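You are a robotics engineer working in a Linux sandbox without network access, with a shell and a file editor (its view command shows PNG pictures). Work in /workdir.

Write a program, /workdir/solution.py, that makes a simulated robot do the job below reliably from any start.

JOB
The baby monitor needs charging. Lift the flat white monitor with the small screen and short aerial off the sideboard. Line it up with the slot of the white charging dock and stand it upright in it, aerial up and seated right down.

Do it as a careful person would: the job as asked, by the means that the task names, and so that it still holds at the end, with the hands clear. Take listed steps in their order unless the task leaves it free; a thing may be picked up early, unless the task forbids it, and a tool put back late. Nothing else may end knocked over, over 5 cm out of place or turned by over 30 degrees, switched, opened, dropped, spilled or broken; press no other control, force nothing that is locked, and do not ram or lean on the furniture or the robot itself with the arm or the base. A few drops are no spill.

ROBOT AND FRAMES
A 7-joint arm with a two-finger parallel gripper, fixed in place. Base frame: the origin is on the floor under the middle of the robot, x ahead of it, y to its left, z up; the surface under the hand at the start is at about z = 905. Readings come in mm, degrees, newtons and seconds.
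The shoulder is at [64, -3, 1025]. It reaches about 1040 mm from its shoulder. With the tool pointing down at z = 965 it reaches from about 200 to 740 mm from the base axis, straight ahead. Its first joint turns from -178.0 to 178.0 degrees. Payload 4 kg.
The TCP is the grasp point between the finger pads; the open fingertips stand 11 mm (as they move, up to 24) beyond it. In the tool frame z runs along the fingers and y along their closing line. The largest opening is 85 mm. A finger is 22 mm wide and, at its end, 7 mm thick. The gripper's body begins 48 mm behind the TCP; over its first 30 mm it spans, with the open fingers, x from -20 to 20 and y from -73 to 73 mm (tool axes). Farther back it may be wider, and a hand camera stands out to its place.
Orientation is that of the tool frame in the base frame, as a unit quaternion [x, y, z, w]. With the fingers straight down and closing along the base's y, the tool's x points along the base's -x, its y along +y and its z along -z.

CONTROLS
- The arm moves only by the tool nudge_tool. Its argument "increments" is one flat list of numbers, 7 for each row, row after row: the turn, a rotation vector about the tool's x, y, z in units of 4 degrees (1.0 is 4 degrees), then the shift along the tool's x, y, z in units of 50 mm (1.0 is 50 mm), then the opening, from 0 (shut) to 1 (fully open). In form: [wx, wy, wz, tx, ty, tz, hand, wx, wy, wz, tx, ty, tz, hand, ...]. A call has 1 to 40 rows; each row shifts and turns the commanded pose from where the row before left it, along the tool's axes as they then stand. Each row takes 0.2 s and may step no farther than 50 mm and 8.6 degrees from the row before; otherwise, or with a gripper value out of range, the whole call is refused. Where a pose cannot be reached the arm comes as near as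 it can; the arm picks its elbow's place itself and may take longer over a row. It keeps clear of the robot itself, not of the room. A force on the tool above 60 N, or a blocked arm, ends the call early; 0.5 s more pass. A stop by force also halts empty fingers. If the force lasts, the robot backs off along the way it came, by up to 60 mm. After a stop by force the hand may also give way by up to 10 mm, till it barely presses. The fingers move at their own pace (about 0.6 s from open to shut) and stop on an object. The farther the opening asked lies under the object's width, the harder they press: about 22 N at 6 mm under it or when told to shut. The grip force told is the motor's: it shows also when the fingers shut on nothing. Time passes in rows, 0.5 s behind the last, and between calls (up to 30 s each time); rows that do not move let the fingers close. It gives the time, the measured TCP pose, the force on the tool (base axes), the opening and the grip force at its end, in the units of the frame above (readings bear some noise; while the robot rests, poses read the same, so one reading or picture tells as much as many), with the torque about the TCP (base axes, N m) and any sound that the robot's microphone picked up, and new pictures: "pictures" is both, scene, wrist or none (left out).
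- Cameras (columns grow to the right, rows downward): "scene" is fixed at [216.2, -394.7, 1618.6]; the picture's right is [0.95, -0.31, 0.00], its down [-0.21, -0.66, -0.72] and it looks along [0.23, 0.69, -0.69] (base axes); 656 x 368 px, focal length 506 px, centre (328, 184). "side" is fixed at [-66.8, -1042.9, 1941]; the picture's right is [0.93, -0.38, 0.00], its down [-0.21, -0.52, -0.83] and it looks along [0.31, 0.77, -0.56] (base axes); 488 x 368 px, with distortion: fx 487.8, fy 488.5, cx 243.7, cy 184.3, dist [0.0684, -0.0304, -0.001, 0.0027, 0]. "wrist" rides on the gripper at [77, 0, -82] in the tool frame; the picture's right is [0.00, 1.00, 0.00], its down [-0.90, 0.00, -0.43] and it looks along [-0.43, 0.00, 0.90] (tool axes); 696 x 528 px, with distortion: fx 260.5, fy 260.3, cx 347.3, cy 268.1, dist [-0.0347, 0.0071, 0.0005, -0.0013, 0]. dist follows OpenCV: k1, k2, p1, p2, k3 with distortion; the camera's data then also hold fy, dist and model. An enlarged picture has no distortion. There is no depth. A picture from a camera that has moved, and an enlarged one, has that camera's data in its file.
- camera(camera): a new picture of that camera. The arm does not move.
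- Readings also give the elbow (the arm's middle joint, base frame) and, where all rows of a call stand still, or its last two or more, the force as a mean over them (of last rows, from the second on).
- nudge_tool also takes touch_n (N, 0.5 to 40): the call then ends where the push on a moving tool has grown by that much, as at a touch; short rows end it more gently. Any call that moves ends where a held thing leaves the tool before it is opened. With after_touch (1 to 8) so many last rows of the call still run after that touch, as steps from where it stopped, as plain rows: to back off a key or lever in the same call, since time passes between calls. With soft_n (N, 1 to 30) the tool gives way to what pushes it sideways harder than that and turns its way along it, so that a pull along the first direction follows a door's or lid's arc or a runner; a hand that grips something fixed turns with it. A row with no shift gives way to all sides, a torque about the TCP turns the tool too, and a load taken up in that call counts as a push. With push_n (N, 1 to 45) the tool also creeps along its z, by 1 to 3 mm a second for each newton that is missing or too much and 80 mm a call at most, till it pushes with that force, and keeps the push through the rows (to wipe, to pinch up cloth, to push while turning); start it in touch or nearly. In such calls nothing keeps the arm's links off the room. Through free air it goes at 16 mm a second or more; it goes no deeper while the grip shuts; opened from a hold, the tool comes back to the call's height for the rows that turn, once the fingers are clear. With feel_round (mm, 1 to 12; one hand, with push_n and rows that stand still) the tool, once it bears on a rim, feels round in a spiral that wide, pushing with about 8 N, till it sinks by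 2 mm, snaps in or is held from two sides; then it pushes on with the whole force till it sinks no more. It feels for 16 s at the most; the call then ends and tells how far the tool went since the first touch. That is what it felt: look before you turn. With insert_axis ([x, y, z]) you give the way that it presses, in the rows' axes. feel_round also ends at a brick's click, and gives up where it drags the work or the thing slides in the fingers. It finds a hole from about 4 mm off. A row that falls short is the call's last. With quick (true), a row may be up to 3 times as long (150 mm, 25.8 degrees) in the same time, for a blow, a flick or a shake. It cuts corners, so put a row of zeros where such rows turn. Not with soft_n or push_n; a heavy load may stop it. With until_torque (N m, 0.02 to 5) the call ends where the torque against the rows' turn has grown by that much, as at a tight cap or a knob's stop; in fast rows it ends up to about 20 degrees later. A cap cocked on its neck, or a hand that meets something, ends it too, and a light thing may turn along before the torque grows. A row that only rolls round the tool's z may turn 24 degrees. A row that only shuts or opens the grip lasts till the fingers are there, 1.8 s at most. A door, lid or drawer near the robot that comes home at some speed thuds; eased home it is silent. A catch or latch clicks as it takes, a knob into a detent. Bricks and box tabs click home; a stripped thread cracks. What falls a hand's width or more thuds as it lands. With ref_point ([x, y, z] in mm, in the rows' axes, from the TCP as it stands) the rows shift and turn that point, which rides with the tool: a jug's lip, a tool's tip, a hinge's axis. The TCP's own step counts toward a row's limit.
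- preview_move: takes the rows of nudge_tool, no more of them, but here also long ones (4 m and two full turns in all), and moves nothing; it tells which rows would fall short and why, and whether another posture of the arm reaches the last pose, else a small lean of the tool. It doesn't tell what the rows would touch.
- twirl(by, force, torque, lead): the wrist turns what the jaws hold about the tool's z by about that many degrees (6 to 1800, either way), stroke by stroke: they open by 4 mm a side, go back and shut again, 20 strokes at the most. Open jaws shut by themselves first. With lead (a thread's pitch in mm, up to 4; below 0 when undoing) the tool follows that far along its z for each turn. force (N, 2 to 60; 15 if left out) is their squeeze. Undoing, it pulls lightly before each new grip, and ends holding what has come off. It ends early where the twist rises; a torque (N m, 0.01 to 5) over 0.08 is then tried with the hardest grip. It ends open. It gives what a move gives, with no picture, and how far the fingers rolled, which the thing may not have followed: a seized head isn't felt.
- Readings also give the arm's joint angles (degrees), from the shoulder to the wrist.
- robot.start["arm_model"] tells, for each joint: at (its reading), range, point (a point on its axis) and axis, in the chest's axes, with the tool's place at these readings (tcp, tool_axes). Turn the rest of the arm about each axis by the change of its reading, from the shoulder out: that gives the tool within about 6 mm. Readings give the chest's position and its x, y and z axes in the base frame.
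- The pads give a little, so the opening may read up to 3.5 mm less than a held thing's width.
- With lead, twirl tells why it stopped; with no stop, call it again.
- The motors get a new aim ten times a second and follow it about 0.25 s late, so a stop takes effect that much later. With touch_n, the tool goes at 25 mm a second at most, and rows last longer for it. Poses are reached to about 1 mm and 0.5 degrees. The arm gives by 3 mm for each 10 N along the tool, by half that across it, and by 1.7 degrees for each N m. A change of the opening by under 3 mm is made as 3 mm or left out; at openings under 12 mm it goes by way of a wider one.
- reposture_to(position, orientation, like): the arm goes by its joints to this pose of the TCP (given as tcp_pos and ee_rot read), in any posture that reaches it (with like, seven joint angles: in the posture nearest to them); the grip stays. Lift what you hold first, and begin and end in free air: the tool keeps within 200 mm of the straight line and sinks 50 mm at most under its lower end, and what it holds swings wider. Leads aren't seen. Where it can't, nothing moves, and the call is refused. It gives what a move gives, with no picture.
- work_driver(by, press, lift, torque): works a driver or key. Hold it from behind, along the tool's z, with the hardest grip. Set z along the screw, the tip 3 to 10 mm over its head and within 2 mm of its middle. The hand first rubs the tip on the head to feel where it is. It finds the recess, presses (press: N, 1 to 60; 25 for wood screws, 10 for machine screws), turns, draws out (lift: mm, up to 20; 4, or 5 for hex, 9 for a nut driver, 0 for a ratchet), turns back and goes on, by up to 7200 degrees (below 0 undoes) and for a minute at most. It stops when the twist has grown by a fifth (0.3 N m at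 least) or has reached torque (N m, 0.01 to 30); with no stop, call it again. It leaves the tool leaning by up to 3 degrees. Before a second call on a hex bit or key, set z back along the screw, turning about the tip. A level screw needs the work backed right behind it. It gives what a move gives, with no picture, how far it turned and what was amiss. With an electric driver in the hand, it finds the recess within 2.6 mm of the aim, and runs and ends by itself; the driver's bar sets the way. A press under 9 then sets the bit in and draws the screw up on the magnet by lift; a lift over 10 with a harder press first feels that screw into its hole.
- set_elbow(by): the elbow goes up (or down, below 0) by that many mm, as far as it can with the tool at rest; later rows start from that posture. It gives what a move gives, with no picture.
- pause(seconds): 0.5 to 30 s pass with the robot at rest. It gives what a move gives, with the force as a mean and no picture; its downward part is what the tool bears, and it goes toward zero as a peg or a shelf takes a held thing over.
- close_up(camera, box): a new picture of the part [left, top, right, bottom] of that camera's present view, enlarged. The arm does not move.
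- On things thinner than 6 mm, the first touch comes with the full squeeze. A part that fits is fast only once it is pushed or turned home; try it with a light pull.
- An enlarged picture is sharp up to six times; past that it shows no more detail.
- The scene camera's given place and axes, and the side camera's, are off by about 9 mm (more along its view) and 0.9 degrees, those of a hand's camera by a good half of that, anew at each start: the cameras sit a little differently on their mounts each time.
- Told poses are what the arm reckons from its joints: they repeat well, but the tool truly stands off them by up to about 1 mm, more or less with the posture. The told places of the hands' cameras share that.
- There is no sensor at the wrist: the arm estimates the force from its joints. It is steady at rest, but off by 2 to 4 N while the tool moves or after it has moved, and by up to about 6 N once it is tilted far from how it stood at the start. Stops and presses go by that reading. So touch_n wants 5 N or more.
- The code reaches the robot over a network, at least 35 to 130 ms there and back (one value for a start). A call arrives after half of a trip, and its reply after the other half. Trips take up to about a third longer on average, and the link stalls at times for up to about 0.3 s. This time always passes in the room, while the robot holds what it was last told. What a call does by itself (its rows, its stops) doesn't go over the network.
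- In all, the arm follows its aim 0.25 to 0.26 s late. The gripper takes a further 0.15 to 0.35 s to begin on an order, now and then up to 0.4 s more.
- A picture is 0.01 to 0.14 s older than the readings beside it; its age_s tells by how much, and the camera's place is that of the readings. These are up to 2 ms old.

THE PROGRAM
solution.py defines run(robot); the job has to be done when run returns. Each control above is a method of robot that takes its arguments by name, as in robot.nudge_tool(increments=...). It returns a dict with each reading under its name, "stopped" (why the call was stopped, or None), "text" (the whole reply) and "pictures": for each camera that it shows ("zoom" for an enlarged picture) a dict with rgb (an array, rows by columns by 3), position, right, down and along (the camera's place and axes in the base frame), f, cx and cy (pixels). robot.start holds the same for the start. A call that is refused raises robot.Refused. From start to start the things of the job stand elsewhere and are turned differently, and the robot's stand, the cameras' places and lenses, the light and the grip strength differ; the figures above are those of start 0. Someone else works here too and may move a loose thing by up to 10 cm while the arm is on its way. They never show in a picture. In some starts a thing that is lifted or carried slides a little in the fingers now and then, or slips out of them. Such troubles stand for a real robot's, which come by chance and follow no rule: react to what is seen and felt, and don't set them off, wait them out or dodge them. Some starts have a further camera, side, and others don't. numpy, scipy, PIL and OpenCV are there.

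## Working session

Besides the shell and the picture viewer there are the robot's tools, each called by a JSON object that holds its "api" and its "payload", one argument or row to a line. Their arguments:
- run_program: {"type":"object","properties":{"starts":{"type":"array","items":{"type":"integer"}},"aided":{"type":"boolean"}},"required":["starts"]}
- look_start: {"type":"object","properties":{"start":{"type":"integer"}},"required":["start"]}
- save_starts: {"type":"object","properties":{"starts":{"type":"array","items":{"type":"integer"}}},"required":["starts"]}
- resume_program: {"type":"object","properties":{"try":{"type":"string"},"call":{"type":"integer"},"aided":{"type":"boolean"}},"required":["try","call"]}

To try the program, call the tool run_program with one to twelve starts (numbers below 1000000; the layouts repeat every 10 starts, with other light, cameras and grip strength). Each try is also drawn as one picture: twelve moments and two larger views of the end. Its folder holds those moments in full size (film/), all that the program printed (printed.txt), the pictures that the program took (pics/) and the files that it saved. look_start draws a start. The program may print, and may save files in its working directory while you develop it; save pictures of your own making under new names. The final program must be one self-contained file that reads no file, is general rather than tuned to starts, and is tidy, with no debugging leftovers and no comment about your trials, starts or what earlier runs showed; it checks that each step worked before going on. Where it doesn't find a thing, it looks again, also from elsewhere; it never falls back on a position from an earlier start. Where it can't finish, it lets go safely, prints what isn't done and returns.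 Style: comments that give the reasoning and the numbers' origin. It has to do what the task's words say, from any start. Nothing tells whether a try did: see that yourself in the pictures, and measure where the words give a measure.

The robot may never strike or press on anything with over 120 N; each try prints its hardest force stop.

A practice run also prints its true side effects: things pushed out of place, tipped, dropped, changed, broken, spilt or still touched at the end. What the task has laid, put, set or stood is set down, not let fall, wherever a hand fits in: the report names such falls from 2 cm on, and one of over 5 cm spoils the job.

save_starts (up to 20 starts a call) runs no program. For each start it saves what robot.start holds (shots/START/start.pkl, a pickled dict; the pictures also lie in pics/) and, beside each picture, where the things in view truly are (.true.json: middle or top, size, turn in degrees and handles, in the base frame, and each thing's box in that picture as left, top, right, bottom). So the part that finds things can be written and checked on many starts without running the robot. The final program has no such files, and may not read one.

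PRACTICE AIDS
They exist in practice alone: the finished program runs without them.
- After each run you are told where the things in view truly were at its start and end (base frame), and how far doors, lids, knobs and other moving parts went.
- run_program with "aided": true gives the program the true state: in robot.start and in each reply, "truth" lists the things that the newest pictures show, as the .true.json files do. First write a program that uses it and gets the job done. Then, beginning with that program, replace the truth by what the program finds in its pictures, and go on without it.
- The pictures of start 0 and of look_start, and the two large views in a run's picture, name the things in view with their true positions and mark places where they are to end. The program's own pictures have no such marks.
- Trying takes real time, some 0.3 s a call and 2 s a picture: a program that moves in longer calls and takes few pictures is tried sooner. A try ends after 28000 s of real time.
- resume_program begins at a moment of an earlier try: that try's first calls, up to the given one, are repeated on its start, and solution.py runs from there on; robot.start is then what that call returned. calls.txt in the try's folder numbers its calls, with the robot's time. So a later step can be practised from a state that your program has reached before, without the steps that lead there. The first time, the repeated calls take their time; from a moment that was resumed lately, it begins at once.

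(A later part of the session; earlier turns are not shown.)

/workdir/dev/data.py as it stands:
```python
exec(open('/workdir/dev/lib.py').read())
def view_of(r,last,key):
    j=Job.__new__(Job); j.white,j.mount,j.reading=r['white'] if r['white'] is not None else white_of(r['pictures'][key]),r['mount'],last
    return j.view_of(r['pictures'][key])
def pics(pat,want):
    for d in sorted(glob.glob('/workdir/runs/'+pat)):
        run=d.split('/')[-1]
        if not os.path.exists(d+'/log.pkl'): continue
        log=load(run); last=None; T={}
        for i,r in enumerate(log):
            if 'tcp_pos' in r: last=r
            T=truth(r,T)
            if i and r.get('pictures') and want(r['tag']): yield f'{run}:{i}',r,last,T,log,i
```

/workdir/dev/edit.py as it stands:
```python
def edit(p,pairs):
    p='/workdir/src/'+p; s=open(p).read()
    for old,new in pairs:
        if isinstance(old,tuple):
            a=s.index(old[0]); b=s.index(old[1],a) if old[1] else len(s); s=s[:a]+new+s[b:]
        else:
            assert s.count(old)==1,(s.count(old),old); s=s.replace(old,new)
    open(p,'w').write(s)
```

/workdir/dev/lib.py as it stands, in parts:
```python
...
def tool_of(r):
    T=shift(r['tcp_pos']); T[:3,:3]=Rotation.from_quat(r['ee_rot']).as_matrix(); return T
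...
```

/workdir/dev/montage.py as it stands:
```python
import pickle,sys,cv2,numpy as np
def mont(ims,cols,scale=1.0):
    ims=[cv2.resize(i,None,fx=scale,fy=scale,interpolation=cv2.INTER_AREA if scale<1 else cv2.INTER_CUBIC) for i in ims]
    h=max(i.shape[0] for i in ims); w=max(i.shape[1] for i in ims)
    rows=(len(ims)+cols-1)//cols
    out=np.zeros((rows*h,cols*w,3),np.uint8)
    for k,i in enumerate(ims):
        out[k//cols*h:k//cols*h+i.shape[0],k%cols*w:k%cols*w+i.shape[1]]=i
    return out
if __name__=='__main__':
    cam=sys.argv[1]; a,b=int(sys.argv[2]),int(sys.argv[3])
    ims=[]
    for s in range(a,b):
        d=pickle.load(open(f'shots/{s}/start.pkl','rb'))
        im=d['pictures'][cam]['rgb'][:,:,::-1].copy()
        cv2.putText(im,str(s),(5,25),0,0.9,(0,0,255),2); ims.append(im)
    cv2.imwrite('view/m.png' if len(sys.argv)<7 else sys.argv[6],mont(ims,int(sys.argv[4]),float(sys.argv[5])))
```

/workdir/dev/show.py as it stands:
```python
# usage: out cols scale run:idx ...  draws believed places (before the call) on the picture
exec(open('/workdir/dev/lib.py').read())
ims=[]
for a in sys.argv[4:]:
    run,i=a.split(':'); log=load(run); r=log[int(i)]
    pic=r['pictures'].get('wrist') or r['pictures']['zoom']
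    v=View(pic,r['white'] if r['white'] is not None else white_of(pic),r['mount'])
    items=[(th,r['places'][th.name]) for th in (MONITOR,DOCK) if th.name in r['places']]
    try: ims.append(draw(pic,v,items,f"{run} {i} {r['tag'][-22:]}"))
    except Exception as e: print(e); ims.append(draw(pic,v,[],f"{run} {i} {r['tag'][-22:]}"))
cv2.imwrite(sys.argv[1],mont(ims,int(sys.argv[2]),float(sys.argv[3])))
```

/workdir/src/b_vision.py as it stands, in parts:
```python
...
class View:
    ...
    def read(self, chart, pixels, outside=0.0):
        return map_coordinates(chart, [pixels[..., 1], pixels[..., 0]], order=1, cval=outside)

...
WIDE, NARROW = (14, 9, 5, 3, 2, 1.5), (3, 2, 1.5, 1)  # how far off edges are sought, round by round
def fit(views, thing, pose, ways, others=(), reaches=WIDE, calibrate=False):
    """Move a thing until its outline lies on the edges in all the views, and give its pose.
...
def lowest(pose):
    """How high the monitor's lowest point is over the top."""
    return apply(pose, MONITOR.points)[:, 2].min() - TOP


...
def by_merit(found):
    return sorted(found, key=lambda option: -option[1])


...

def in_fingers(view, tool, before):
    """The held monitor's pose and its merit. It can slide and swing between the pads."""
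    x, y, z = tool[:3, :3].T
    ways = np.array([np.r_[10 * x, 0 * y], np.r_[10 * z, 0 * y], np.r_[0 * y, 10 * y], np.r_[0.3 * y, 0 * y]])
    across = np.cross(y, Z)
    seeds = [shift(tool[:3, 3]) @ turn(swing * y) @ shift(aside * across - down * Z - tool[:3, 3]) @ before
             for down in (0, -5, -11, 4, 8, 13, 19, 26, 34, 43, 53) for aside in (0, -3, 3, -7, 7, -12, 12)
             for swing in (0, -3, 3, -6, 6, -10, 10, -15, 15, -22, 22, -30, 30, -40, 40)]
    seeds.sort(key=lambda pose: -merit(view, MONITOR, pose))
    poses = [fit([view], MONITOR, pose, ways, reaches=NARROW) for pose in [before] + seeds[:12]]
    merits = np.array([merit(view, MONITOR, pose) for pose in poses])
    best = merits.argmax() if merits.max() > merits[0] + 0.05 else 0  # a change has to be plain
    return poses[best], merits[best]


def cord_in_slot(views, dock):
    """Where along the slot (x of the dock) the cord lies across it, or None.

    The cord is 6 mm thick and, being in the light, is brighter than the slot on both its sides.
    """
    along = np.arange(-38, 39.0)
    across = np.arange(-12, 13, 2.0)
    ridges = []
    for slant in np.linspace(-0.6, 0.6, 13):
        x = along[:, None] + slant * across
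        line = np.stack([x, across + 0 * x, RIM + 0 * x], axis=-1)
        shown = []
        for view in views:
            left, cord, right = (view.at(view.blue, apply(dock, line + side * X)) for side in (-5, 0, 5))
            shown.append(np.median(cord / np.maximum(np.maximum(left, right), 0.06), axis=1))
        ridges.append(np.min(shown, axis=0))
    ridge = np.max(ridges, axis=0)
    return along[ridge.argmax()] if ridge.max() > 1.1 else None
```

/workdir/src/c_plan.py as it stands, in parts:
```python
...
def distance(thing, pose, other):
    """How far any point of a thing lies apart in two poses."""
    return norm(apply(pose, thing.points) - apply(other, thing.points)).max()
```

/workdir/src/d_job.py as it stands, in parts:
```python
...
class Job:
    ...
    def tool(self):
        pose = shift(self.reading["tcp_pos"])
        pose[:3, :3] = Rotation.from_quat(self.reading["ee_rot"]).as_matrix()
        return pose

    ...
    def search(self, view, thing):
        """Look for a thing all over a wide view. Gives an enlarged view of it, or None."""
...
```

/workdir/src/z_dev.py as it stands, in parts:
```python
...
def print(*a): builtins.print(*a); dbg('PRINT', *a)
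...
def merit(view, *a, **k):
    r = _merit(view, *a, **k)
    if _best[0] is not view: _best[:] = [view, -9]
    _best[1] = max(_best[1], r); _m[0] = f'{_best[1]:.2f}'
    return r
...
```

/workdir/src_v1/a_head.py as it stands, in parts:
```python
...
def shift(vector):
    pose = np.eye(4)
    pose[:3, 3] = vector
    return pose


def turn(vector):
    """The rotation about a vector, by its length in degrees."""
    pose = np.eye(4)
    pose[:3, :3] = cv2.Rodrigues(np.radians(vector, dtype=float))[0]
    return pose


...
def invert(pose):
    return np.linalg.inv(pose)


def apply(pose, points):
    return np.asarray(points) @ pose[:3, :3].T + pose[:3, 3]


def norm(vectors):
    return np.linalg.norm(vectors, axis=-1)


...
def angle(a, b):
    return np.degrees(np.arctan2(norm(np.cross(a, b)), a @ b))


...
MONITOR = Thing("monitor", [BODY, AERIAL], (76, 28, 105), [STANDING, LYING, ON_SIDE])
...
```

```bash
cd /workdir && python3 dev/show.py view/a.png 3 0.8 017_start43:63 017_start43:65 017_start43:67 017_start43:69 017_start41:55 017_start41:57; cat dev/lib.py; cat dev/t_hold.py
```

```text
import pickle,glob,sys,os,time,cv2,numpy as np
np.set_printoptions(precision=2,suppress=True,linewidth=190)
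sys.path.insert(0,'/workdir/dev')
from montage import mont
for _f in sorted(glob.glob('/workdir/src/[a-e]_*.py')): exec(compile(open(_f).read(),_f,'exec'))
def load(run): return pickle.load(open(f'/workdir/runs/{run}/log.pkl','rb'))
def truth(r,T=None):
    T=dict(T or {})
    for t in r.get('truth',[]) if isinstance(r,dict) else r:
        if t['name']=='baby monitor':
            T['m']=shift([*t['centre'][:2],t['centre'][2]-67.5])@turn(t['yaw']*Z); T['mt']=t
        if t['name']=='baby monitor dock': T['d']=on_top(*(t.get('centre') or t['top'])[:2],t['yaw'])
    return T
def tool_of(r):
    T=shift(r['tcp_pos']); T[:3,:3]=Rotation.from_quat(r['ee_rot']).as_matrix(); return T
def err(P,T,sym=False):
    D=invert(T)@P
    if sym and D[0,0]<0: D=D@turn(180*Z)
    return np.r_[D[:3,3],turn_of(D)]
def draw(pic,view,items,txt=''):
    im=pic['rgb'][:,:,::-1].copy()
    for k,(th,P) in enumerate(items):
        for part in th.parts:
            cv2.polylines(im,[np.round(Outline(view,part,P).corners*16).astype(np.int32)],True,[(0,0,255),(255,0,0),(0,160,0),(255,0,255)][k%4],1,cv2.LINE_AA,4)
    cv2.putText(im,txt,(5,20),0,.6,(0,0,255),2)
    return im
exec(open('/workdir/dev/data.py').read())
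est=None;cur=None
for name,r,last,T,log,i in pics(sys.argv[1],lambda t:t.endswith('check_hold')):
    j=max(k for k in range(i) if log[k]['tag']=='pick/set_fingers')
    if cur!=(name.split(':')[0],j): cur=(name.split(':')[0],j); g=invert(log[j]['places']['monitor'])@tool_of(log[j])
    t=T['mt']; tool=tool_of(last); before=tool@invert(g); v=view_of(r,last,'wrist')
    t0=time.time(); P,w=in_fingers(v,tool,before); g=invert(P)@tool
    c=apply(P,[0,0,67.5]); e=tool[:3,:3].T@(c-t['centre'])
    if norm(e)>3 or w<.55 or len(sys.argv)>2: print(f"{name:16s} err {e} tilt {angle(P[:3,2],Z):5.1f}/{t['tilt']:2.0f} foot {lowest(P):5.1f}/{t['foot_top_z'][0]-905:3.0f} merit {w:.2f} moved {distance(MONITOR,P,before):5.1f} {time.time()-t0:.1f}s")
```

View /workdir/view/a.png

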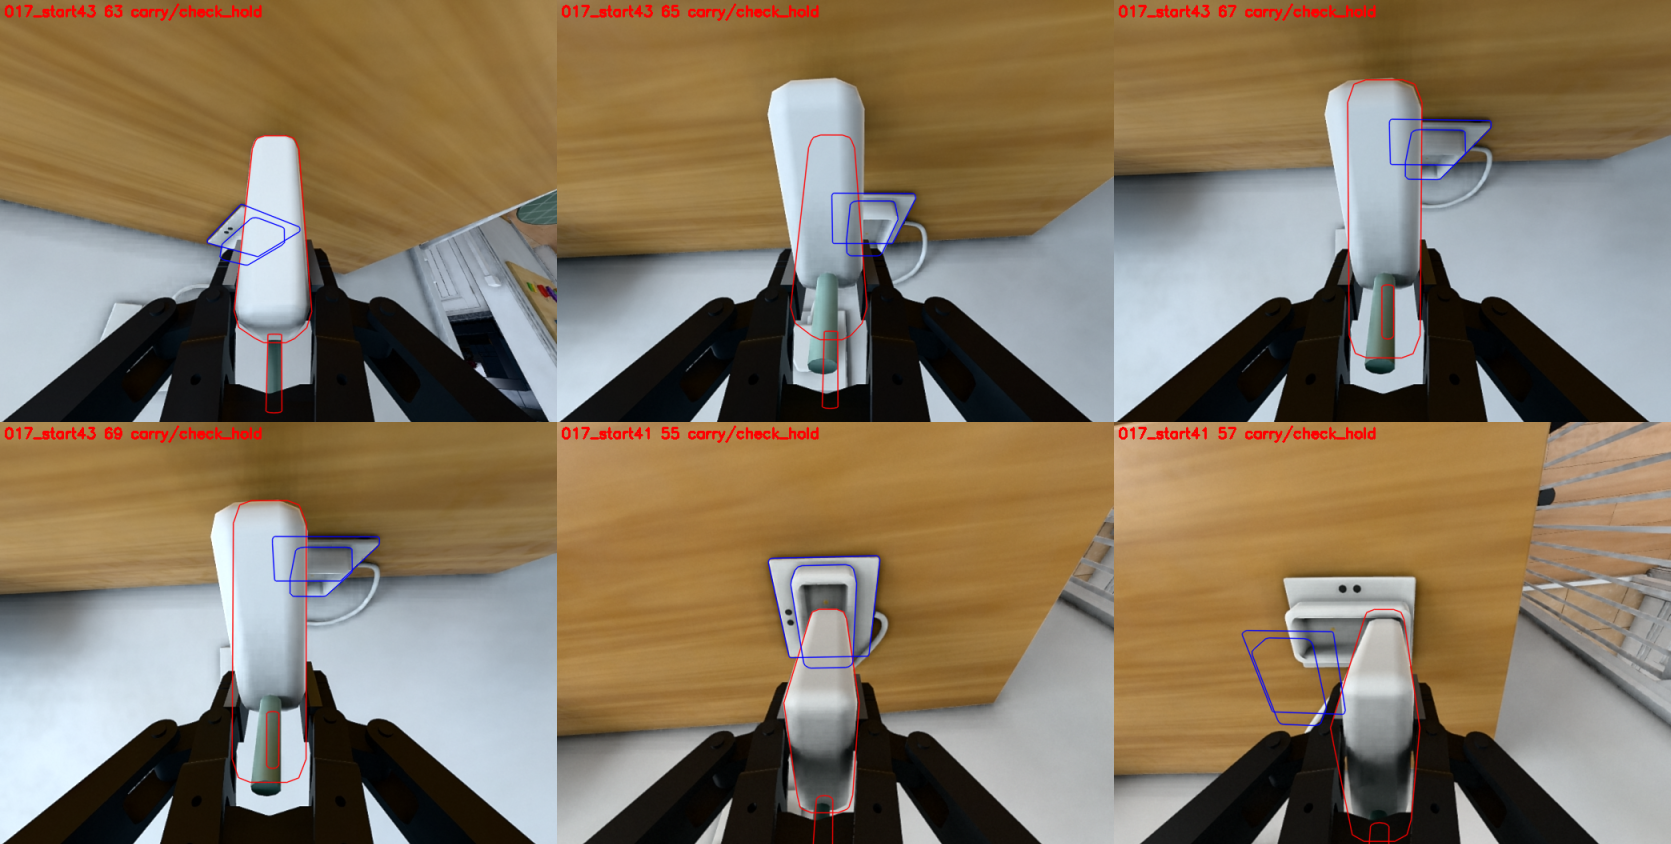

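```bash
cd /workdir && grep -n "search" runs/017_start46/out.txt | cut -c1-120 | tail -22; cat dev/data.py
```

```text
36: 26 seated/locate/search/enlarge       close_up TRUE m [679.0, -267.0, 972.0] yaw 128.0 tilt 0 foot 0.0 d [589.0, 152
37:      search monitor [ 678.1 -267.1    0. ] yaw 127.2 tilt 0.0  1.00
41: 29 locate/search/enlarge              close_up TRUE m [679.0, -267.0, 972.0] yaw 128.0 tilt 0 foot 0.0 d [589.0, 152
42:      search dock [589.  151.5   0. ] yaw 97.9 tilt 0.0  0.96
72: 49 seated/locate/search/enlarge       close_up TRUE m [511.0, 149.0, 931.0] yaw 96.0 tilt 109 foot -10.0 d [590.0, 1
73:      search monitor [603.  169.9  35.1] yaw 97.8 tilt 1.0 NONE 0.38
76:      search monitor [603.  169.9  35.1] yaw 97.8 tilt 1.0 NONE 0.62
79:      search monitor [603.  169.9  35.1] yaw 97.8 tilt 1.0 NONE 0.88
83:      search monitor [603.  169.9  35.1] yaw 97.8 tilt 1.0 NONE 0.52
87: 60 seated/locate/search/enlarge       close_up TRUE m [511.0, 149.0, 931.0] yaw 96.0 tilt 109 foot -10.0 d [590.0, 1
88: 61 seated/locate/search/enlarge       close_up TRUE m [511.0, 149.0, 931.0] yaw 96.0 tilt 109 foot -10.0 d [590.0, 1
89: 62 seated/locate/search/enlarge       close_up TRUE m [511.0, 149.0, 931.0] yaw 96.0 tilt 109 foot -10.0 d [590.0, 1
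90:      search monitor [603.  169.9  35.1] yaw 97.8 tilt 1.0 NONE 0.60
94: 66 seated/locate/search/enlarge       close_up TRUE m [511.0, 149.0, 931.0] yaw 96.0 tilt 109 foot -10.0 d [590.0, 1
95: 67 seated/locate/search/enlarge       close_up TRUE m [511.0, 149.0, 931.0] yaw 96.0 tilt 109 foot -10.0 d [590.0, 1
96: 68 seated/locate/search/enlarge       close_up TRUE m [511.0, 149.0, 931.0] yaw 96.0 tilt 109 foot -10.0 d [590.0, 1
97:      search monitor [603.  169.9  35.1] yaw 97.8 tilt 1.0 NONE 0.60
101:      search monitor [603.  169.9  35.1] yaw 97.8 tilt 1.0 NONE 0.46
106: 76 seated/locate/search/enlarge       close_up TRUE m [511.0, 149.0, 931.0] yaw 96.0 tilt 109 foot -10.0 d [590.0, 
107: 77 seated/locate/search/enlarge       close_up TRUE m [511.0, 149.0, 931.0] yaw 96.0 tilt 109 foot -10.0 d [590.0, 
108: 78 seated/locate/search/enlarge       close_up TRUE m [511.0, 149.0, 931.0] yaw 96.0 tilt 109 foot -10.0 d [590.0, 
109:      search monitor [603.  169.9  35.1] yaw 97.8 tilt 1.0 NONE 0.44
exec(open('/workdir/dev/lib.py').read())
def view_of(r,last,key):
    j=Job.__new__(Job); j.white,j.mount,j.reading=r['white'] if r['white'] is not None else white_of(r['pictures'][key]),r['mount'],last
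    return j.view_of(r['pictures'][key])
def pics(pat,want):
    for d in sorted(glob.glob('/workdir/runs/'+pat)):
        run=d.split('/')[-1]
        if not os.path.exists(d+'/log.pkl'): continue
        log=load(run); last=None; T={}
        for i,r in enumerate(log):
            if 'tcp_pos' in r: last=r
            T=truth(r,T)
            if i and r.get('pictures') and want(r['tag']): yield f'{run}:{i}',r,last,T,log,i
```

```bash
cd /workdir && python3 - <<'E'
import cv2,numpy as np
a=[cv2.imread(f'runs/017_start{s}/film.png')[600:,:640] for s in (46,47)]
cv2.imwrite('view/a.png',np.hstack(a))
E
time python3 dev/t_hold.py '01[3467]*' all > /tmp/hold_all.txt; wc -l /tmp/hold_all.txt
```

```text
244 /tmp/hold_all.txt
real	3m58.223s
user	3m57.478s
sys	0m0.681s
```

View /workdir/view/a.png

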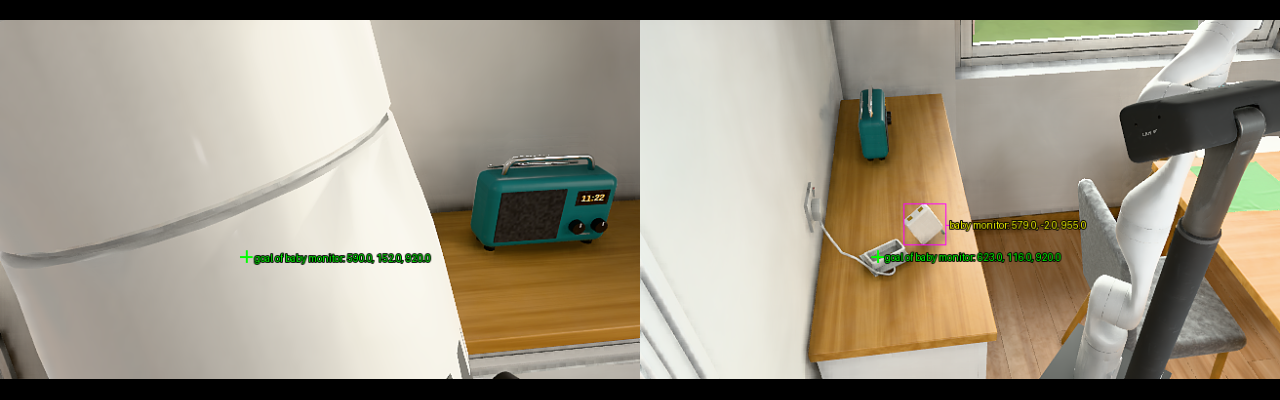

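```bash
cd /workdir && python3 - <<'E'
import re,numpy as np
rows=[]
for l in open('/tmp/hold_all.txt'):
    e=np.array(re.search(r'err \[(.*?)\]',l).group(1).split(),float); m=float(re.search(r'merit (\S+)',l).group(1)); mv=float(re.search(r'moved\s+(\S+)',l).group(1))
    rows.append((np.linalg.norm(e),m,mv,l.strip()))
a=np.array([r[:3] for r in rows])
print(np.percentile(a[:,0],[50,90,95,99]),np.percentile(a[:,1],[1,5,10,25,50,75]))
for r in rows:
    if r[0]>4 or r[1]<.5 or r[2]>5: print(r[3])
E
python3 dev/show.py view/a.png 3 0.7 017_start46:48 017_start46:49 017_start46:54 017_start46:51 017_start46:59 017_start46:60
```

```text
[ 1.39984334  2.84149056  4.94881423 34.11862739] [0.4144 0.56   0.6    0.65   0.71   0.75  ]
013_start0:21    err [0.51 1.04 1.09] tilt   0.2/ 0 foot  10.3/ 11 merit 0.75 moved  40.6 0.9s
013_start0:65    err [ 6.17 -0.91 -7.76] tilt   4.9/ 2 foot  51.1/ 45 merit 0.46 moved   6.6 0.9s
013_start1:23    err [0.24 0.55 0.42] tilt   1.0/ 0 foot  -0.5/  0 merit 0.74 moved  52.9 0.9s
013_start3:123   err [ 2.85 -0.99 -0.04] tilt   0.9/ 0 foot   5.3/  7 merit 0.76 moved  45.1 0.9s
013_start9:38    err [1.27 0.32 0.32] tilt   0.4/ 0 foot  28.9/ 30 merit 0.74 moved   8.1 0.9s
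013_start9:40    err [ 0.87 -0.14  1.03] tilt   0.2/ 0 foot  -0.7/  0 merit 0.78 moved  32.0 0.9s
014_start22:25   err [-0.16  0.99  1.47] tilt   1.4/ 2 foot  27.3/ 28 merit 0.72 moved   6.9 0.9s
014_start23:21   err [ 1.91  0.87 -0.12] tilt   1.2/ 0 foot   0.5/  2 merit 0.87 moved  34.9 0.9s
014_start24:21   err [0.59 1.63 0.95] tilt   1.3/ 0 foot   0.3/  1 merit 0.83 moved  34.6 1.0s
014_start25:27   err [ 1.28 -0.39  0.33] tilt   0.3/ 0 foot   0.1/  0 merit 0.79 moved  36.3 0.9s
014_start25:49   err [ 0.69 -0.17  0.16] tilt   0.8/ 0 foot   0.0/  0 merit 0.85 moved  36.1 0.9s
014_start27:21   err [ 1.38 -0.28  0.03] tilt   0.4/ 0 foot   0.3/  0 merit 0.85 moved  37.0 0.9s
014_start29:44   err [ 0.54 -1.26  0.75] tilt   0.3/ 0 foot  -0.4/  0 merit 0.82 moved  36.0 1.0s
014_start29:62   err [-0.83 -0.67  1.28] tilt   1.7/ 0 foot   8.3/ 10 merit 0.73 moved  27.8 0.9s
016_start31:21   err [ 0.27 -0.19  1.58] tilt   0.6/ 1 foot  13.6/ 15 merit 0.80 moved  21.8 1.1s
016_start31:87   err [ 5.04  0.21 -6.45] tilt  91.3/91 foot   7.5/  0 merit 0.79 moved  29.1 1.1s
016_start31:105  err [ 0.45  0.44 -0.71] tilt  84.9/86 foot  27.5/ 27 merit 0.72 moved   7.6 1.1s
016_start31:149  err [-0.52  0.38 -0.09] tilt  86.4/86 foot  27.9/ 28 merit 0.75 moved   7.3 1.1s
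016_start33:81   err [4.83 0.53 3.74] tilt   1.6/ 1 foot  34.5/ 34 merit 0.59 moved   8.4 0.8s
016_start33:83   err [4.27 1.2  3.46] tilt   3.2/ 5 foot  32.9/ 30 merit 0.49 moved   4.3 0.8s
016_start33:85   err [10.78  1.01  4.44] tilt  18.4/ 8 foot  34.2/ 30 merit 0.59 moved  22.8 0.9s
016_start33:87   err [5.77 0.74 3.79] tilt  10.5/11 foot  29.1/ 27 merit 0.61 moved  17.4 0.9s
016_start33:89   err [4.79 1.1  2.73] tilt   3.0/ 1 foot  32.3/ 32 merit 0.57 moved   4.4 0.9s
016_start35:25   err [0.5  0.06 0.49] tilt   0.9/ 0 foot  -0.5/  0 merit 0.88 moved  35.4 0.9s
016_start35:99   err [-0.42  0.21 -0.32] tilt  90.2/90 foot  12.9/ 13 merit 0.94 moved  22.6 1.0s
016_start35:129  err [ 0.73 -0.43  0.59] tilt   3.5/ 2 foot  29.2/ 30 merit 0.66 moved   6.8 1.1s
016_start37:52   err [-1.97 -0.34  4.72] tilt  20.1/16 foot  34.7/ 34 merit 0.56 moved   9.4 1.0s
017_start41:57   err [ 1.38 -1.32  0.13] tilt  12.4/12 foot  26.2/ 25 merit 0.60 moved  10.6 0.9s
017_start43:27   err [ 1.49 -0.4  -0.65] tilt   0.4/ 0 foot   0.5/  0 merit 0.79 moved  35.2 0.9s
017_start43:45   err [ 1.54 -0.43  0.77] tilt   0.8/ 1 foot  -1.4/  0 merit 0.70 moved  35.1 0.9s
017_start43:65   err [-34.12   0.27  -0.29] tilt  36.9/28 foot  21.6/  0 merit 0.38 moved  58.3 0.9s
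017_start43:67   err [-33.73  -0.16  -5.1 ] tilt   3.4/58 foot  36.6/  6 merit 0.35 moved   8.6 1.0s
017_start43:69   err [-33.97  -0.02  -5.68] tilt   3.8/61 foot  32.5/  3 merit 0.38 moved   4.4 1.0s
017_start43:71   err [-34.42  -0.36  -4.84] tilt   0.6/65 foot  33.8/  5 merit 0.48 moved   2.3 1.0s
017_start44:23   err [ 0.67  0.43 -0.06] tilt   1.6/ 1 foot  -0.3/  0 merit 0.82 moved  36.3 1.0s
017_start44:41   err [0.44 0.78 0.01] tilt   1.3/ 0 foot  -1.0/  0 merit 0.83 moved  36.0 1.0s
017_start44:61   err [-4.08  0.3   5.34] tilt  10.5/ 1 foot  34.7/ 35 merit 0.59 moved  18.8 1.0s
017_start44:63   err [0.61 1.04 0.6 ] tilt   0.7/ 1 foot  34.5/ 36 merit 0.56 moved  21.6 1.0s
017_start46:21   err [ 1.26 -0.45  0.39] tilt   0.8/ 0 foot   0.9/  2 merit 0.76 moved  34.7 1.0sTraceback (most recent call last):
  File "/workdir/dev/show.py", line 6, in <module>
    pic=r['pictures'].get('wrist') or r['pictures']['zoom']
                                      ~~~~~~~~~~~~~^^^^^^^^
KeyError: 'zoom'
```

View /workdir/view/a.png

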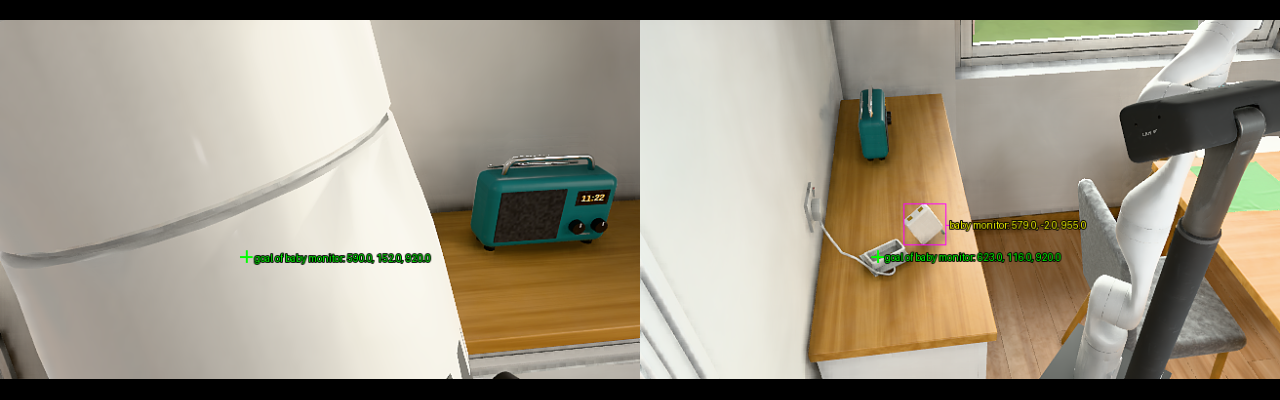

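```bash
cd /workdir && nproc && cat > dev/t_over.py <<'E'
exec(open('/workdir/dev/data.py').read())
from multiprocessing import Pool
cv2.setNumThreads(1)
items=[(name,r,last,T) for name,r,last,T,log,i in pics(sys.argv[1],lambda t:t.endswith('insert/track'))]
def one(k):
    name,r,last,T=items[k]
    t=T['mt']; tool=tool_of(last); before=r['places']['monitor']; v=view_of(r,last,'wrist')
    out=f"{name:16s} own {merit(v,MONITOR,before):.2f}"
    for up in (0,10,20,38):
        b=shift(up*Z)@before
        P,w=in_fingers(v,tool,b)
        c=apply(P,[0,0,67.5]); e=tool[:3,:3].T@(c-t['centre'])
        out+=f" | {up}: was {merit(v,MONITOR,b):.2f} now {w:.2f} err {norm(e):4.1f} t {angle(P[:3,2],Z):4.1f}"
    return out
with Pool(os.cpu_count()) as p: print('\n'.join(p.map(one,range(len(items)))))
E
time OMP_NUM_THREADS=1 python3 dev/t_over.py '01[3467]*'
```

```text
2
013_start0:45    own 0.38 | 0: was 0.38 now 0.50 err  7.2 t 22.8 | 10: was 0.31 now 0.50 err  4.2 t  5.3 | 20: was 0.23 now 0.50 err  7.2 t 22.9 | 38: was 0.25 now 0.39 err 46.0 t 40.5
013_start0:87    own 0.29 | 0: was 0.29 now 0.43 err  9.7 t 27.4 | 10: was 0.20 now 0.43 err  3.5 t 38.0 | 20: was 0.08 now 0.48 err 25.0 t 36.0 | 38: was 0.15 now 0.46 err 24.0 t 33.6
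013_start3:145   own 0.49 | 0: was 0.49 now 0.73 err  1.9 t  0.1 | 10: was 0.46 now 0.73 err  1.9 t  0.2 | 20: was 0.48 now 0.73 err  1.9 t  0.1 | 38: was 0.52 now 0.73 err  1.9 t  0.1
013_start5:31    own 0.59 | 0: was 0.59 now 0.58 err  1.4 t  0.5 | 10: was 0.38 now 0.60 err  1.2 t  0.4 | 20: was 0.24 now 0.60 err  1.3 t  0.5 | 38: was 0.28 now 0.60 err  1.3 t  0.5
013_start6:43    own 0.62 | 0: was 0.62 now 0.65 err  2.4 t  0.1 | 10: was 0.22 now 0.68 err  2.3 t  0.3 | 20: was 0.30 now 0.67 err  2.4 t  0.1 | 38: was 0.29 now 0.67 err  2.4 t  0.1
013_start7:33    own 0.58 | 0: was 0.58 now 0.60 err  1.5 t  0.1 | 10: was 0.50 now 0.61 err  5.9 t 20.6 | 20: was 0.41 now 0.60 err  1.5 t  0.2 | 38: was 0.39 now 0.61 err  7.2 t 20.7
013_start8:31    own 0.52 | 0: was 0.52 now 0.63 err  1.0 t  0.4 | 10: was 0.20 now 0.64 err  8.2 t  3.9 | 20: was 0.27 now 0.64 err  8.2 t  3.9 | 38: was 0.16 now 0.64 err  8.2 t  3.9
013_start9:60    own 0.55 | 0: was 0.55 now 0.62 err  0.7 t  0.1 | 10: was 0.16 now 0.62 err  0.9 t  0.1 | 20: was 0.26 now 0.63 err  0.7 t  0.1 | 38: was 0.28 now 0.63 err  0.8 t  0.2
014_start20:25   own 0.46 | 0: was 0.46 now 0.50 err 13.2 t 21.4 | 10: was 0.30 now 0.52 err 13.0 t 21.2 | 20: was 0.13 now 0.52 err 12.9 t 21.5 | 38: was 0.14 now 0.52 err 12.9 t 21.3
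014_start21:39   own 0.64 | 0: was 0.64 now 0.59 err  1.2 t  0.7 | 10: was 0.39 now 0.61 err  1.2 t  0.7 | 20: was 0.34 now 0.61 err  1.1 t  0.7 | 38: was 0.40 now 0.50 err  6.0 t  3.3
014_start22:29   own 0.56 | 0: was 0.56 now 0.64 err  1.9 t  1.1 | 10: was 0.36 now 0.64 err 16.0 t 32.7 | 20: was 0.47 now 0.64 err  1.9 t  1.2 | 38: was 0.42 now 0.64 err 15.9 t 32.5
014_start23:49   own 0.62 | 0: was 0.62 now 0.62 err  1.6 t  1.2 | 10: was 0.41 now 0.63 err  1.6 t  1.3 | 20: was 0.40 now 0.57 err 11.7 t  8.6 | 38: was 0.49 now 0.60 err 10.4 t  8.5
014_start24:47   own 0.48 | 0: was 0.48 now 0.65 err  8.4 t 13.4 | 10: was 0.26 now 0.65 err  8.2 t 12.8 | 20: was 0.24 now 0.65 err  8.2 t 13.0 | 38: was 0.17 now 0.65 err  8.2 t 12.9
014_start25:71   own 0.39 | 0: was 0.39 now 0.57 err  1.1 t  1.7 | 10: was 0.36 now 0.57 err  1.1 t  1.6 | 20: was 0.23 now 0.57 err  1.1 t  1.6 | 38: was 0.27 now 0.57 err  1.1 t  1.6
014_start26:30   own 0.77 | 0: was 0.77 now 0.82 err  1.6 t  0.2 | 10: was -0.56 now 0.83 err  1.5 t  0.2 | 20: was -1.07 now 0.82 err  1.6 t  0.2 | 38: was -0.84 now 0.83 err  1.5 t  0.2
014_start27:55   own 0.47 | 0: was 0.47 now 0.61 err  2.8 t  0.6 | 10: was 0.29 now 0.60 err  2.8 t  0.5 | 20: was 0.22 now 0.60 err  2.8 t  0.5 | 38: was 0.28 now 0.60 err  2.8 t  0.5
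014_start28:31   own 0.64 | 0: was 0.64 now 0.64 err  2.2 t  0.1 | 10: was 0.26 now 0.65 err  2.2 t  0.1 | 20: was 0.15 now 0.64 err  2.2 t  0.1 | 38: was 0.23 now 0.65 err  2.2 t  0.1
014_start29:66   own 0.74 | 0: was 0.74 now 0.69 err  2.3 t  1.1 | 10: was 0.14 now 0.69 err  2.3 t  1.1 | 20: was 0.10 now 0.70 err  1.9 t  1.0 | 38: was 0.45 now 0.70 err  2.5 t  1.4
016_start30:54   own 0.66 | 0: was 0.66 now 0.71 err  2.1 t  0.7 | 10: was 0.29 now 0.71 err  2.1 t  0.5 | 20: was 0.20 now 0.71 err  2.1 t  0.6 | 38: was 0.17 now 0.71 err  2.1 t  0.6
016_start31:157  own 0.33 | 0: was 0.33 now 0.71 err  2.0 t  0.2 | 10: was 0.37 now 0.71 err  2.0 t  0.2 | 20: was 0.23 now 0.71 err  2.0 t  0.2 | 38: was 0.17 now 0.71 err  2.0 t  0.2
016_start33:91   own 0.49 | 0: was 0.49 now 0.47 err  6.1 t  1.1 | 10: was 0.04 now 0.49 err  5.9 t  0.7 | 20: was -0.04 now 0.50 err  3.2 t  7.0 | 38: was -0.53 now 0.52 err  2.7 t  6.3
016_start33:116  own 0.78 | 0: was 0.78 now 0.78 err  2.1 t  0.2 | 10: was 0.56 now 0.78 err  2.1 t  0.2 | 20: was 0.56 now 0.78 err  2.1 t  0.3 | 38: was 0.64 now 0.78 err  2.2 t  0.2
016_start35:154  own 0.57 | 0: was 0.57 now 0.55 err  1.6 t  0.2 | 10: was 0.43 now 0.54 err 11.7 t  3.0 | 20: was 0.31 now 0.53 err 11.8 t  3.0 | 38: was 0.38 now 0.54 err 11.8 t  3.0
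016_start37:58   own 0.72 | 0: was 0.72 now 0.65 err  3.1 t  1.7 | 10: was 0.34 now 0.65 err  3.1 t  1.6 | 20: was 0.31 now 0.65 err  3.1 t  1.6 | 38: was 0.15 now 0.65 err  3.3 t  0.9
016_start39:69   own 0.58 | 0: was 0.58 now 0.70 err  1.8 t  1.2 | 10: was 0.30 now 0.70 err  2.5 t  2.1 | 20: was 0.30 now 0.64 err  2.8 t  2.4 | 38: was 0.21 now 0.72 err  1.9 t  1.5
017_start40:64   own 0.72 | 0: was 0.72 now 0.69 err  0.9 t  0.7 | 10: was 0.30 now 0.72 err  0.7 t  2.0 | 20: was 0.26 now 0.69 err  0.9 t  0.7 | 38: was 0.26 now 0.69 err  0.9 t  0.7
017_start41:95   own 0.66 | 0: was 0.66 now 0.62 err  1.8 t  0.7 | 10: was 0.17 now 0.65 err  1.7 t  0.8 | 20: was -0.01 now 0.65 err  1.7 t  0.9 | 38: was 0.33 now 0.63 err  1.8 t  0.6
017_start43:94   own 0.77 | 0: was 0.77 now 0.74 err  1.8 t  0.2 | 10: was 0.62 now 0.75 err  1.8 t  0.2 | 20: was 0.54 now 0.74 err  1.8 t  0.2 | 38: was 0.62 now 0.69 err  3.8 t  0.6
017_start44:86   own 0.63 | 0: was 0.63 now 0.64 err  1.4 t  1.8 | 10: was 0.31 now 0.64 err  1.4 t  1.9 | 20: was 0.19 now 0.65 err  1.4 t  1.6 | 38: was 0.21 now 0.64 err  1.4 t  1.8
real	1m0.381s
user	1m47.158s
sys	0m0.918s
```

```bash
cd /workdir && cp -r src src_v2 && python3 - <<'E'
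exec(open('dev/edit.py').read())
edit('b_vision.py',[(('def in_fingers','def cord_in_slot'),'''def in_fingers(view, tool, before, may_swing):
    """The held monitor's pose and its merit. It can slide down between the pads, and swing there."""
    x, y, z = tool[:3, :3].T
    slides = np.c_[np.array([10 * Z, np.cross(y, Z), 0.3 * y]), np.zeros((3, 3))]
    swings = np.vstack([slides * [[1], [10], [1]], np.r_[0 * y, 10 * y]])

    def best(seeds, ways, count):
        seeds = sorted(seeds, key=lambda pose: -merit(view, MONITOR, pose))[:count]
        poses = [fit([view], MONITOR, pose, ways, reaches=NARROW) for pose in seeds]
        return by_merit((pose, merit(view, MONITOR, pose)) for pose in poses)[0]

    found = best([before], swings if may_swing else slides, 1)
    slid = [shift(-down * Z) @ before for down in range(-18, 55, 3)]
    swung = [shift(tool[:3, 3]) @ turn(swing * y) @ shift(aside * np.cross(y, Z) - tool[:3, 3]) @ pose
             for pose in slid[2::2] for aside in (0, -3, 3, -7, 7, -12, 12)
             for swing in (0, -3, 3, -6, 6, -10, 10, -15, 15, -22, 22, -30, 30, -40, 40)]
    other = best(slid, slides, 4)
    if other[1] > found[1] + 0.08:
        found = other
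    if may_swing:
        other = best(swung, swings, 10)
        if other[1] > max(found[1] + 0.1, 0.63):
            found = other
    return found


''')])
E
cat > dev/t_over.py <<'E'
exec(open('/workdir/dev/data.py').read())
from multiprocessing import Pool
cv2.setNumThreads(1)
items=[(name,r,last,T) for name,r,last,T,log,i in pics(sys.argv[1],lambda t:t.endswith('insert/track'))]
def one(k):
    name,r,last,T=items[k]
    t=T['mt']; tool=tool_of(last); before=r['places']['monitor']; v=view_of(r,last,'wrist')
    e=(apply(before,[0,0,67.5])-t['centre'])
    out=f"{name:16s} own {merit(v,MONITOR,before):.2f} dz {e[2]:4.1f} t {t['tilt']:2.0f}"
    for up in (0,10,20,38):
        b=shift(up*Z)@before
        P,w=in_fingers(v,tool,b,False)
        c=apply(P,[0,0,67.5]); e=(c-t['centre'])
        out+=f" | {up}: {w:.2f} xy {norm(e[:2]):3.1f} dz {e[2]:4.1f}"
    return out
with Pool(os.cpu_count()) as p: print('\n'.join(p.map(one,range(len(items)))))
E
time OMP_NUM_THREADS=1 python3 dev/t_over.py '01[3467]*'
```

```text
013_start0:45    own 0.38 dz  2.6 t  6 | 0: 0.45 xy 3.6 dz -2.1 | 10: 0.40 xy 2.0 dz 11.2 | 20: 0.45 xy 2.8 dz -2.5 | 38: 0.45 xy 2.8 dz -2.5
013_start0:87    own 0.29 dz  0.0 t  0 | 0: 0.54 xy 1.4 dz -3.7 | 10: 0.53 xy 1.4 dz -3.7 | 20: 0.53 xy 1.4 dz -3.7 | 38: 0.53 xy 1.4 dz -3.7
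013_start3:145   own 0.49 dz  0.6 t  0 | 0: 0.74 xy 1.5 dz -1.4 | 10: 0.74 xy 1.5 dz -1.3 | 20: 0.73 xy 1.5 dz -1.2 | 38: 0.73 xy 1.5 dz -1.2
013_start5:31    own 0.59 dz  0.4 t  0 | 0: 0.56 xy 1.0 dz -0.7 | 10: 0.58 xy 1.3 dz  1.2 | 20: 0.57 xy 1.3 dz  0.9 | 38: 0.57 xy 1.3 dz  0.9
013_start6:43    own 0.62 dz -0.3 t  0 | 0: 0.66 xy 1.1 dz -2.1 | 10: 0.66 xy 1.2 dz -2.2 | 20: 0.66 xy 1.2 dz -2.1 | 38: 0.66 xy 1.2 dz -2.1
013_start7:33    own 0.58 dz -0.6 t  0 | 0: 0.61 xy 0.3 dz -1.4 | 10: 0.61 xy 0.3 dz -1.4 | 20: 0.61 xy 0.3 dz -1.4 | 38: 0.61 xy 0.3 dz -1.4
013_start8:31    own 0.52 dz  0.1 t  0 | 0: 0.63 xy 0.6 dz -0.8 | 10: 0.63 xy 0.6 dz -0.8 | 20: 0.63 xy 0.6 dz -0.8 | 38: 0.63 xy 0.6 dz -0.8
013_start9:60    own 0.55 dz  0.5 t  0 | 0: 0.62 xy 0.3 dz -0.7 | 10: 0.62 xy 0.3 dz -0.7 | 20: 0.63 xy 0.3 dz -0.7 | 38: 0.62 xy 0.3 dz -0.7
014_start20:25   own 0.46 dz -2.5 t  0 | 0: 0.41 xy 0.4 dz -2.0 | 10: 0.35 xy 2.4 dz  7.8 | 20: 0.37 xy 2.4 dz  8.0 | 38: 0.42 xy 0.4 dz -1.5
014_start21:39   own 0.64 dz -1.3 t  1 | 0: 0.59 xy 0.7 dz -1.1 | 10: 0.59 xy 0.7 dz -1.1 | 20: 0.60 xy 0.7 dz -1.1 | 38: 0.60 xy 0.7 dz -1.1
014_start22:29   own 0.56 dz -0.6 t  0 | 0: 0.59 xy 1.1 dz -1.2 | 10: 0.59 xy 1.1 dz -1.3 | 20: 0.59 xy 1.1 dz -1.2 | 38: 0.59 xy 1.1 dz -1.2
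014_start23:49   own 0.62 dz -1.6 t  1 | 0: 0.59 xy 0.8 dz -1.9 | 10: 0.59 xy 0.8 dz -1.9 | 20: 0.59 xy 0.8 dz -1.9 | 38: 0.59 xy 0.8 dz -1.9
014_start24:47   own 0.48 dz -2.1 t  3 | 0: 0.51 xy 1.5 dz -2.3 | 10: 0.48 xy 1.6 dz -5.4 | 20: 0.48 xy 1.6 dz -5.4 | 38: 0.51 xy 1.5 dz -2.3
014_start25:71   own 0.39 dz  1.3 t  1 | 0: 0.55 xy 0.9 dz -1.1 | 10: 0.58 xy 0.9 dz -1.1 | 20: 0.58 xy 0.9 dz -1.1 | 38: 0.58 xy 0.9 dz -1.1
014_start26:30   own 0.77 dz -1.4 t  1 | 0: 0.80 xy 0.9 dz -1.5 | 10: 0.80 xy 0.9 dz -1.5 | 20: 0.80 xy 0.9 dz -1.5 | 38: 0.80 xy 0.9 dz -1.5
014_start27:55   own 0.47 dz -1.2 t  0 | 0: 0.58 xy 0.7 dz -2.5 | 10: 0.58 xy 0.7 dz -2.5 | 20: 0.58 xy 0.7 dz -2.5 | 38: 0.58 xy 0.7 dz -2.5
014_start28:31   own 0.64 dz -0.0 t  1 | 0: 0.64 xy 2.1 dz  0.0 | 10: 0.64 xy 2.1 dz  0.0 | 20: 0.64 xy 2.1 dz  0.0 | 38: 0.64 xy 2.1 dz  0.0
014_start29:66   own 0.74 dz -0.0 t  2 | 0: 0.74 xy 1.4 dz -0.5 | 10: 0.74 xy 1.4 dz -0.5 | 20: 0.74 xy 1.4 dz -0.5 | 38: 0.74 xy 1.4 dz -0.5
016_start30:54   own 0.66 dz -0.7 t  2 | 0: 0.69 xy 2.0 dz -1.1 | 10: 0.69 xy 2.0 dz -1.1 | 20: 0.69 xy 2.0 dz -1.1 | 38: 0.69 xy 2.0 dz -1.1
016_start31:157  own 0.33 dz  2.2 t  1 | 0: 0.71 xy 1.2 dz -1.9 | 10: 0.71 xy 1.2 dz -1.9 | 20: 0.71 xy 1.2 dz -1.9 | 38: 0.71 xy 1.2 dz -1.9
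016_start33:91   own 0.49 dz  1.5 t  2 | 0: 0.50 xy 5.5 dz  0.7 | 10: 0.50 xy 5.6 dz  0.8 | 20: 0.50 xy 5.5 dz  0.7 | 38: 0.50 xy 5.5 dz  0.7
016_start33:116  own 0.78 dz  0.9 t  1 | 0: 0.78 xy 2.1 dz  0.6 | 10: 0.78 xy 2.1 dz  0.6 | 20: 0.78 xy 2.1 dz  0.6 | 38: 0.78 xy 2.1 dz  0.6
016_start35:154  own 0.57 dz -1.3 t  0 | 0: 0.51 xy 0.8 dz -1.2 | 10: 0.47 xy 0.8 dz 11.8 | 20: 0.57 xy 0.8 dz -1.9 | 38: 0.57 xy 0.8 dz -1.9
016_start37:58   own 0.72 dz -0.4 t  2 | 0: 0.72 xy 3.0 dz -0.7 | 10: 0.72 xy 3.0 dz -0.7 | 20: 0.72 xy 3.0 dz -0.7 | 38: 0.72 xy 3.0 dz -0.7
016_start39:69   own 0.58 dz -0.3 t  1 | 0: 0.59 xy 1.0 dz -1.1 | 10: 0.59 xy 1.0 dz -1.1 | 20: 0.59 xy 1.0 dz -1.1 | 38: 0.59 xy 1.0 dz -1.1
017_start40:64   own 0.72 dz -0.3 t  3 | 0: 0.69 xy 1.0 dz -0.1 | 10: 0.69 xy 1.0 dz -0.1 | 20: 0.69 xy 1.0 dz -0.1 | 38: 0.69 xy 1.0 dz -0.1
017_start41:95   own 0.66 dz -0.6 t  0 | 0: 0.66 xy 1.5 dz -0.6 | 10: 0.66 xy 1.5 dz -0.6 | 20: 0.66 xy 1.5 dz -0.6 | 38: 0.66 xy 1.5 dz -0.6
017_start43:94   own 0.77 dz -1.9 t  1 | 0: 0.74 xy 1.1 dz -1.4 | 10: 0.74 xy 1.1 dz -1.4 | 20: 0.74 xy 1.1 dz -1.4 | 38: 0.74 xy 1.1 dz -1.4
017_start44:86   own 0.63 dz -1.1 t  2 | 0: 0.65 xy 2.0 dz -1.0 | 10: 0.65 xy 2.0 dz -1.0 | 20: 0.65 xy 2.0 dz -1.0 | 38: 0.65 xy 2.0 dz -1.0
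real	0m6.719s
user	0m10.551s
sys	0m0.649s
```

```bash
cd /workdir && cat > dev/t_hold.py <<'E'
exec(open('/workdir/dev/data.py').read())
from multiprocessing import Pool
cv2.setNumThreads(1)
groups={}
for name,r,last,T,log,i in pics(sys.argv[1],lambda t:t.endswith('check_hold')):
    j=max(k for k in range(i) if log[k]['tag']=='pick/set_fingers')
    groups.setdefault((name.split(':')[0],j),[invert(log[j]['places']['monitor'])@tool_of(log[j])]).append((name,r,last,T))
groups=list(groups.values())
def one(k):
    g=groups[k][0]; out=[]
    for name,r,last,T in groups[k][1:]:
        t=T['mt']; tool=tool_of(last); before=tool@invert(g); v=view_of(r,last,'wrist')
        gap=norm((apply(before,MONITOR.middle)-r['places']['baby monitor dock' if 0 else 'dock'][:3,3])[:2])
        P,w=in_fingers(v,tool,before,gap>120); g=invert(P)@tool
        c=apply(P,[0,0,67.5]); e=tool[:3,:3].T@(c-t['centre'])
        out.append((norm(e),w,distance(MONITOR,P,before),f"{name:16s} err {e} tilt {angle(P[:3,2],Z):5.1f}/{t['tilt']:2.0f} foot {lowest(P):5.1f}/{t['foot_top_z'][0]-905:3.0f} merit {w:.2f} moved {distance(MONITOR,P,before):5.1f} gap {gap:.0f}"))
    return out
with Pool(2) as p: rows=sum(p.map(one,range(len(groups)),1),[])
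a=np.array([r[:3] for r in rows])
print(len(a),np.percentile(a[:,0],[50,90,95,99]),np.percentile(a[:,1],[1,5,10,25,50,75]))
for r in rows:
    if r[0]>4 or r[1]<.55 or (r[2]>5 and r[1]<.7): print(r[3])
E
time OMP_NUM_THREADS=1 python3 dev/t_hold.py '01[3467]*'
```

```text
244 [ 1.38  2.34  3.23 50.73] [0.31 0.52 0.59 0.65 0.7  0.75]
013_start0:39    err [ 3.42 -0.72 -4.95] tilt   2.0/ 1 foot  53.4/ 49 merit 0.43 moved   7.6 gap 124
013_start0:41    err [-0.42  0.63  2.77] tilt   6.1/ 6 foot  41.9/ 43 merit 0.63 moved  10.9 gap 120
013_start0:65    err [ 3.07 -0.81 -7.32] tilt   2.8/ 2 foot  52.5/ 45 merit 0.45 moved   2.8 gap 6
014_start20:21   err [ 1.24  0.05 -0.18] tilt   0.6/ 1 foot  35.4/ 35 merit 0.50 moved   0.4 gap 152
016_start31:87   err [ 5.37  0.24 -6.62] tilt  90.4/91 foot   8.3/  0 merit 0.77 moved  27.7 gap 174
016_start33:79   err [ 0.62  1.41 -1.37] tilt   0.5/ 1 foot  35.7/ 34 merit 0.54 moved   0.5 gap 131
016_start33:81   err [-0.13  0.42 -2.75] tilt   3.7/ 1 foot  34.5/ 34 merit 0.50 moved   6.5 gap 126
016_start33:83   err [ 0.47  1.17 -0.7 ] tilt   4.1/ 5 foot  32.3/ 30 merit 0.23 moved   7.0 gap 125
016_start33:85   err [ 0.68  0.72 -0.54] tilt   6.9/ 8 foot  32.2/ 30 merit 0.39 moved   0.8 gap 125
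016_start35:129  err [ 0.74 -0.43  0.59] tilt   3.5/ 2 foot  29.1/ 30 merit 0.66 moved   6.8 gap 154
016_start37:23   err [ 0.4  -0.68 -0.49] tilt   0.5/ 1 foot  34.9/ 34 merit 0.53 moved   0.7 gap 139
016_start37:52   err [-1.12 -0.4   2.65] tilt  17.3/16 foot  34.7/ 34 merit 0.51 moved   4.0 gap 123
017_start41:57   err [ 0.13 -1.55 -0.37] tilt   3.9/12 foot  30.1/ 25 merit 0.30 moved   1.2 gap 114
017_start43:45   err [ 1.01 -0.34  0.82] tilt   0.0/ 1 foot  -0.7/  0 merit 0.69 moved  34.3 gap 155
017_start43:65   err [-39.58   0.7   -0.56] tilt   4.9/28 foot  28.4/  0 merit 0.26 moved  12.9 gap 124
017_start43:67   err [-58.04   1.12 -12.32] tilt  25.4/58 foot  56.1/  6 merit 0.35 moved  21.7 gap 116
017_start43:69   err [-57.68   1.62 -13.25] tilt  28.3/61 foot  52.0/  3 merit 0.32 moved   0.6 gap 113
017_start43:71   err [-57.57   1.44 -13.39] tilt  32.5/65 foot  51.9/  5 merit 0.33 moved   0.8 gap 114
017_start44:61   err [0.87 0.52 2.2 ] tilt   3.1/ 1 foot  33.0/ 35 merit 0.51 moved   3.5 gap 133
017_start44:63   err [0.49 1.11 0.62] tilt   0.4/ 1 foot  34.6/ 36 merit 0.55 moved   2.6 gap 124
017_start44:84   err [1.77 0.33 0.19] tilt   1.9/ 1 foot  34.0/ 35 merit 0.69 moved   5.9 gap 124
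real	2m2.210s
user	3m55.933s
sys	0m1.245s
```

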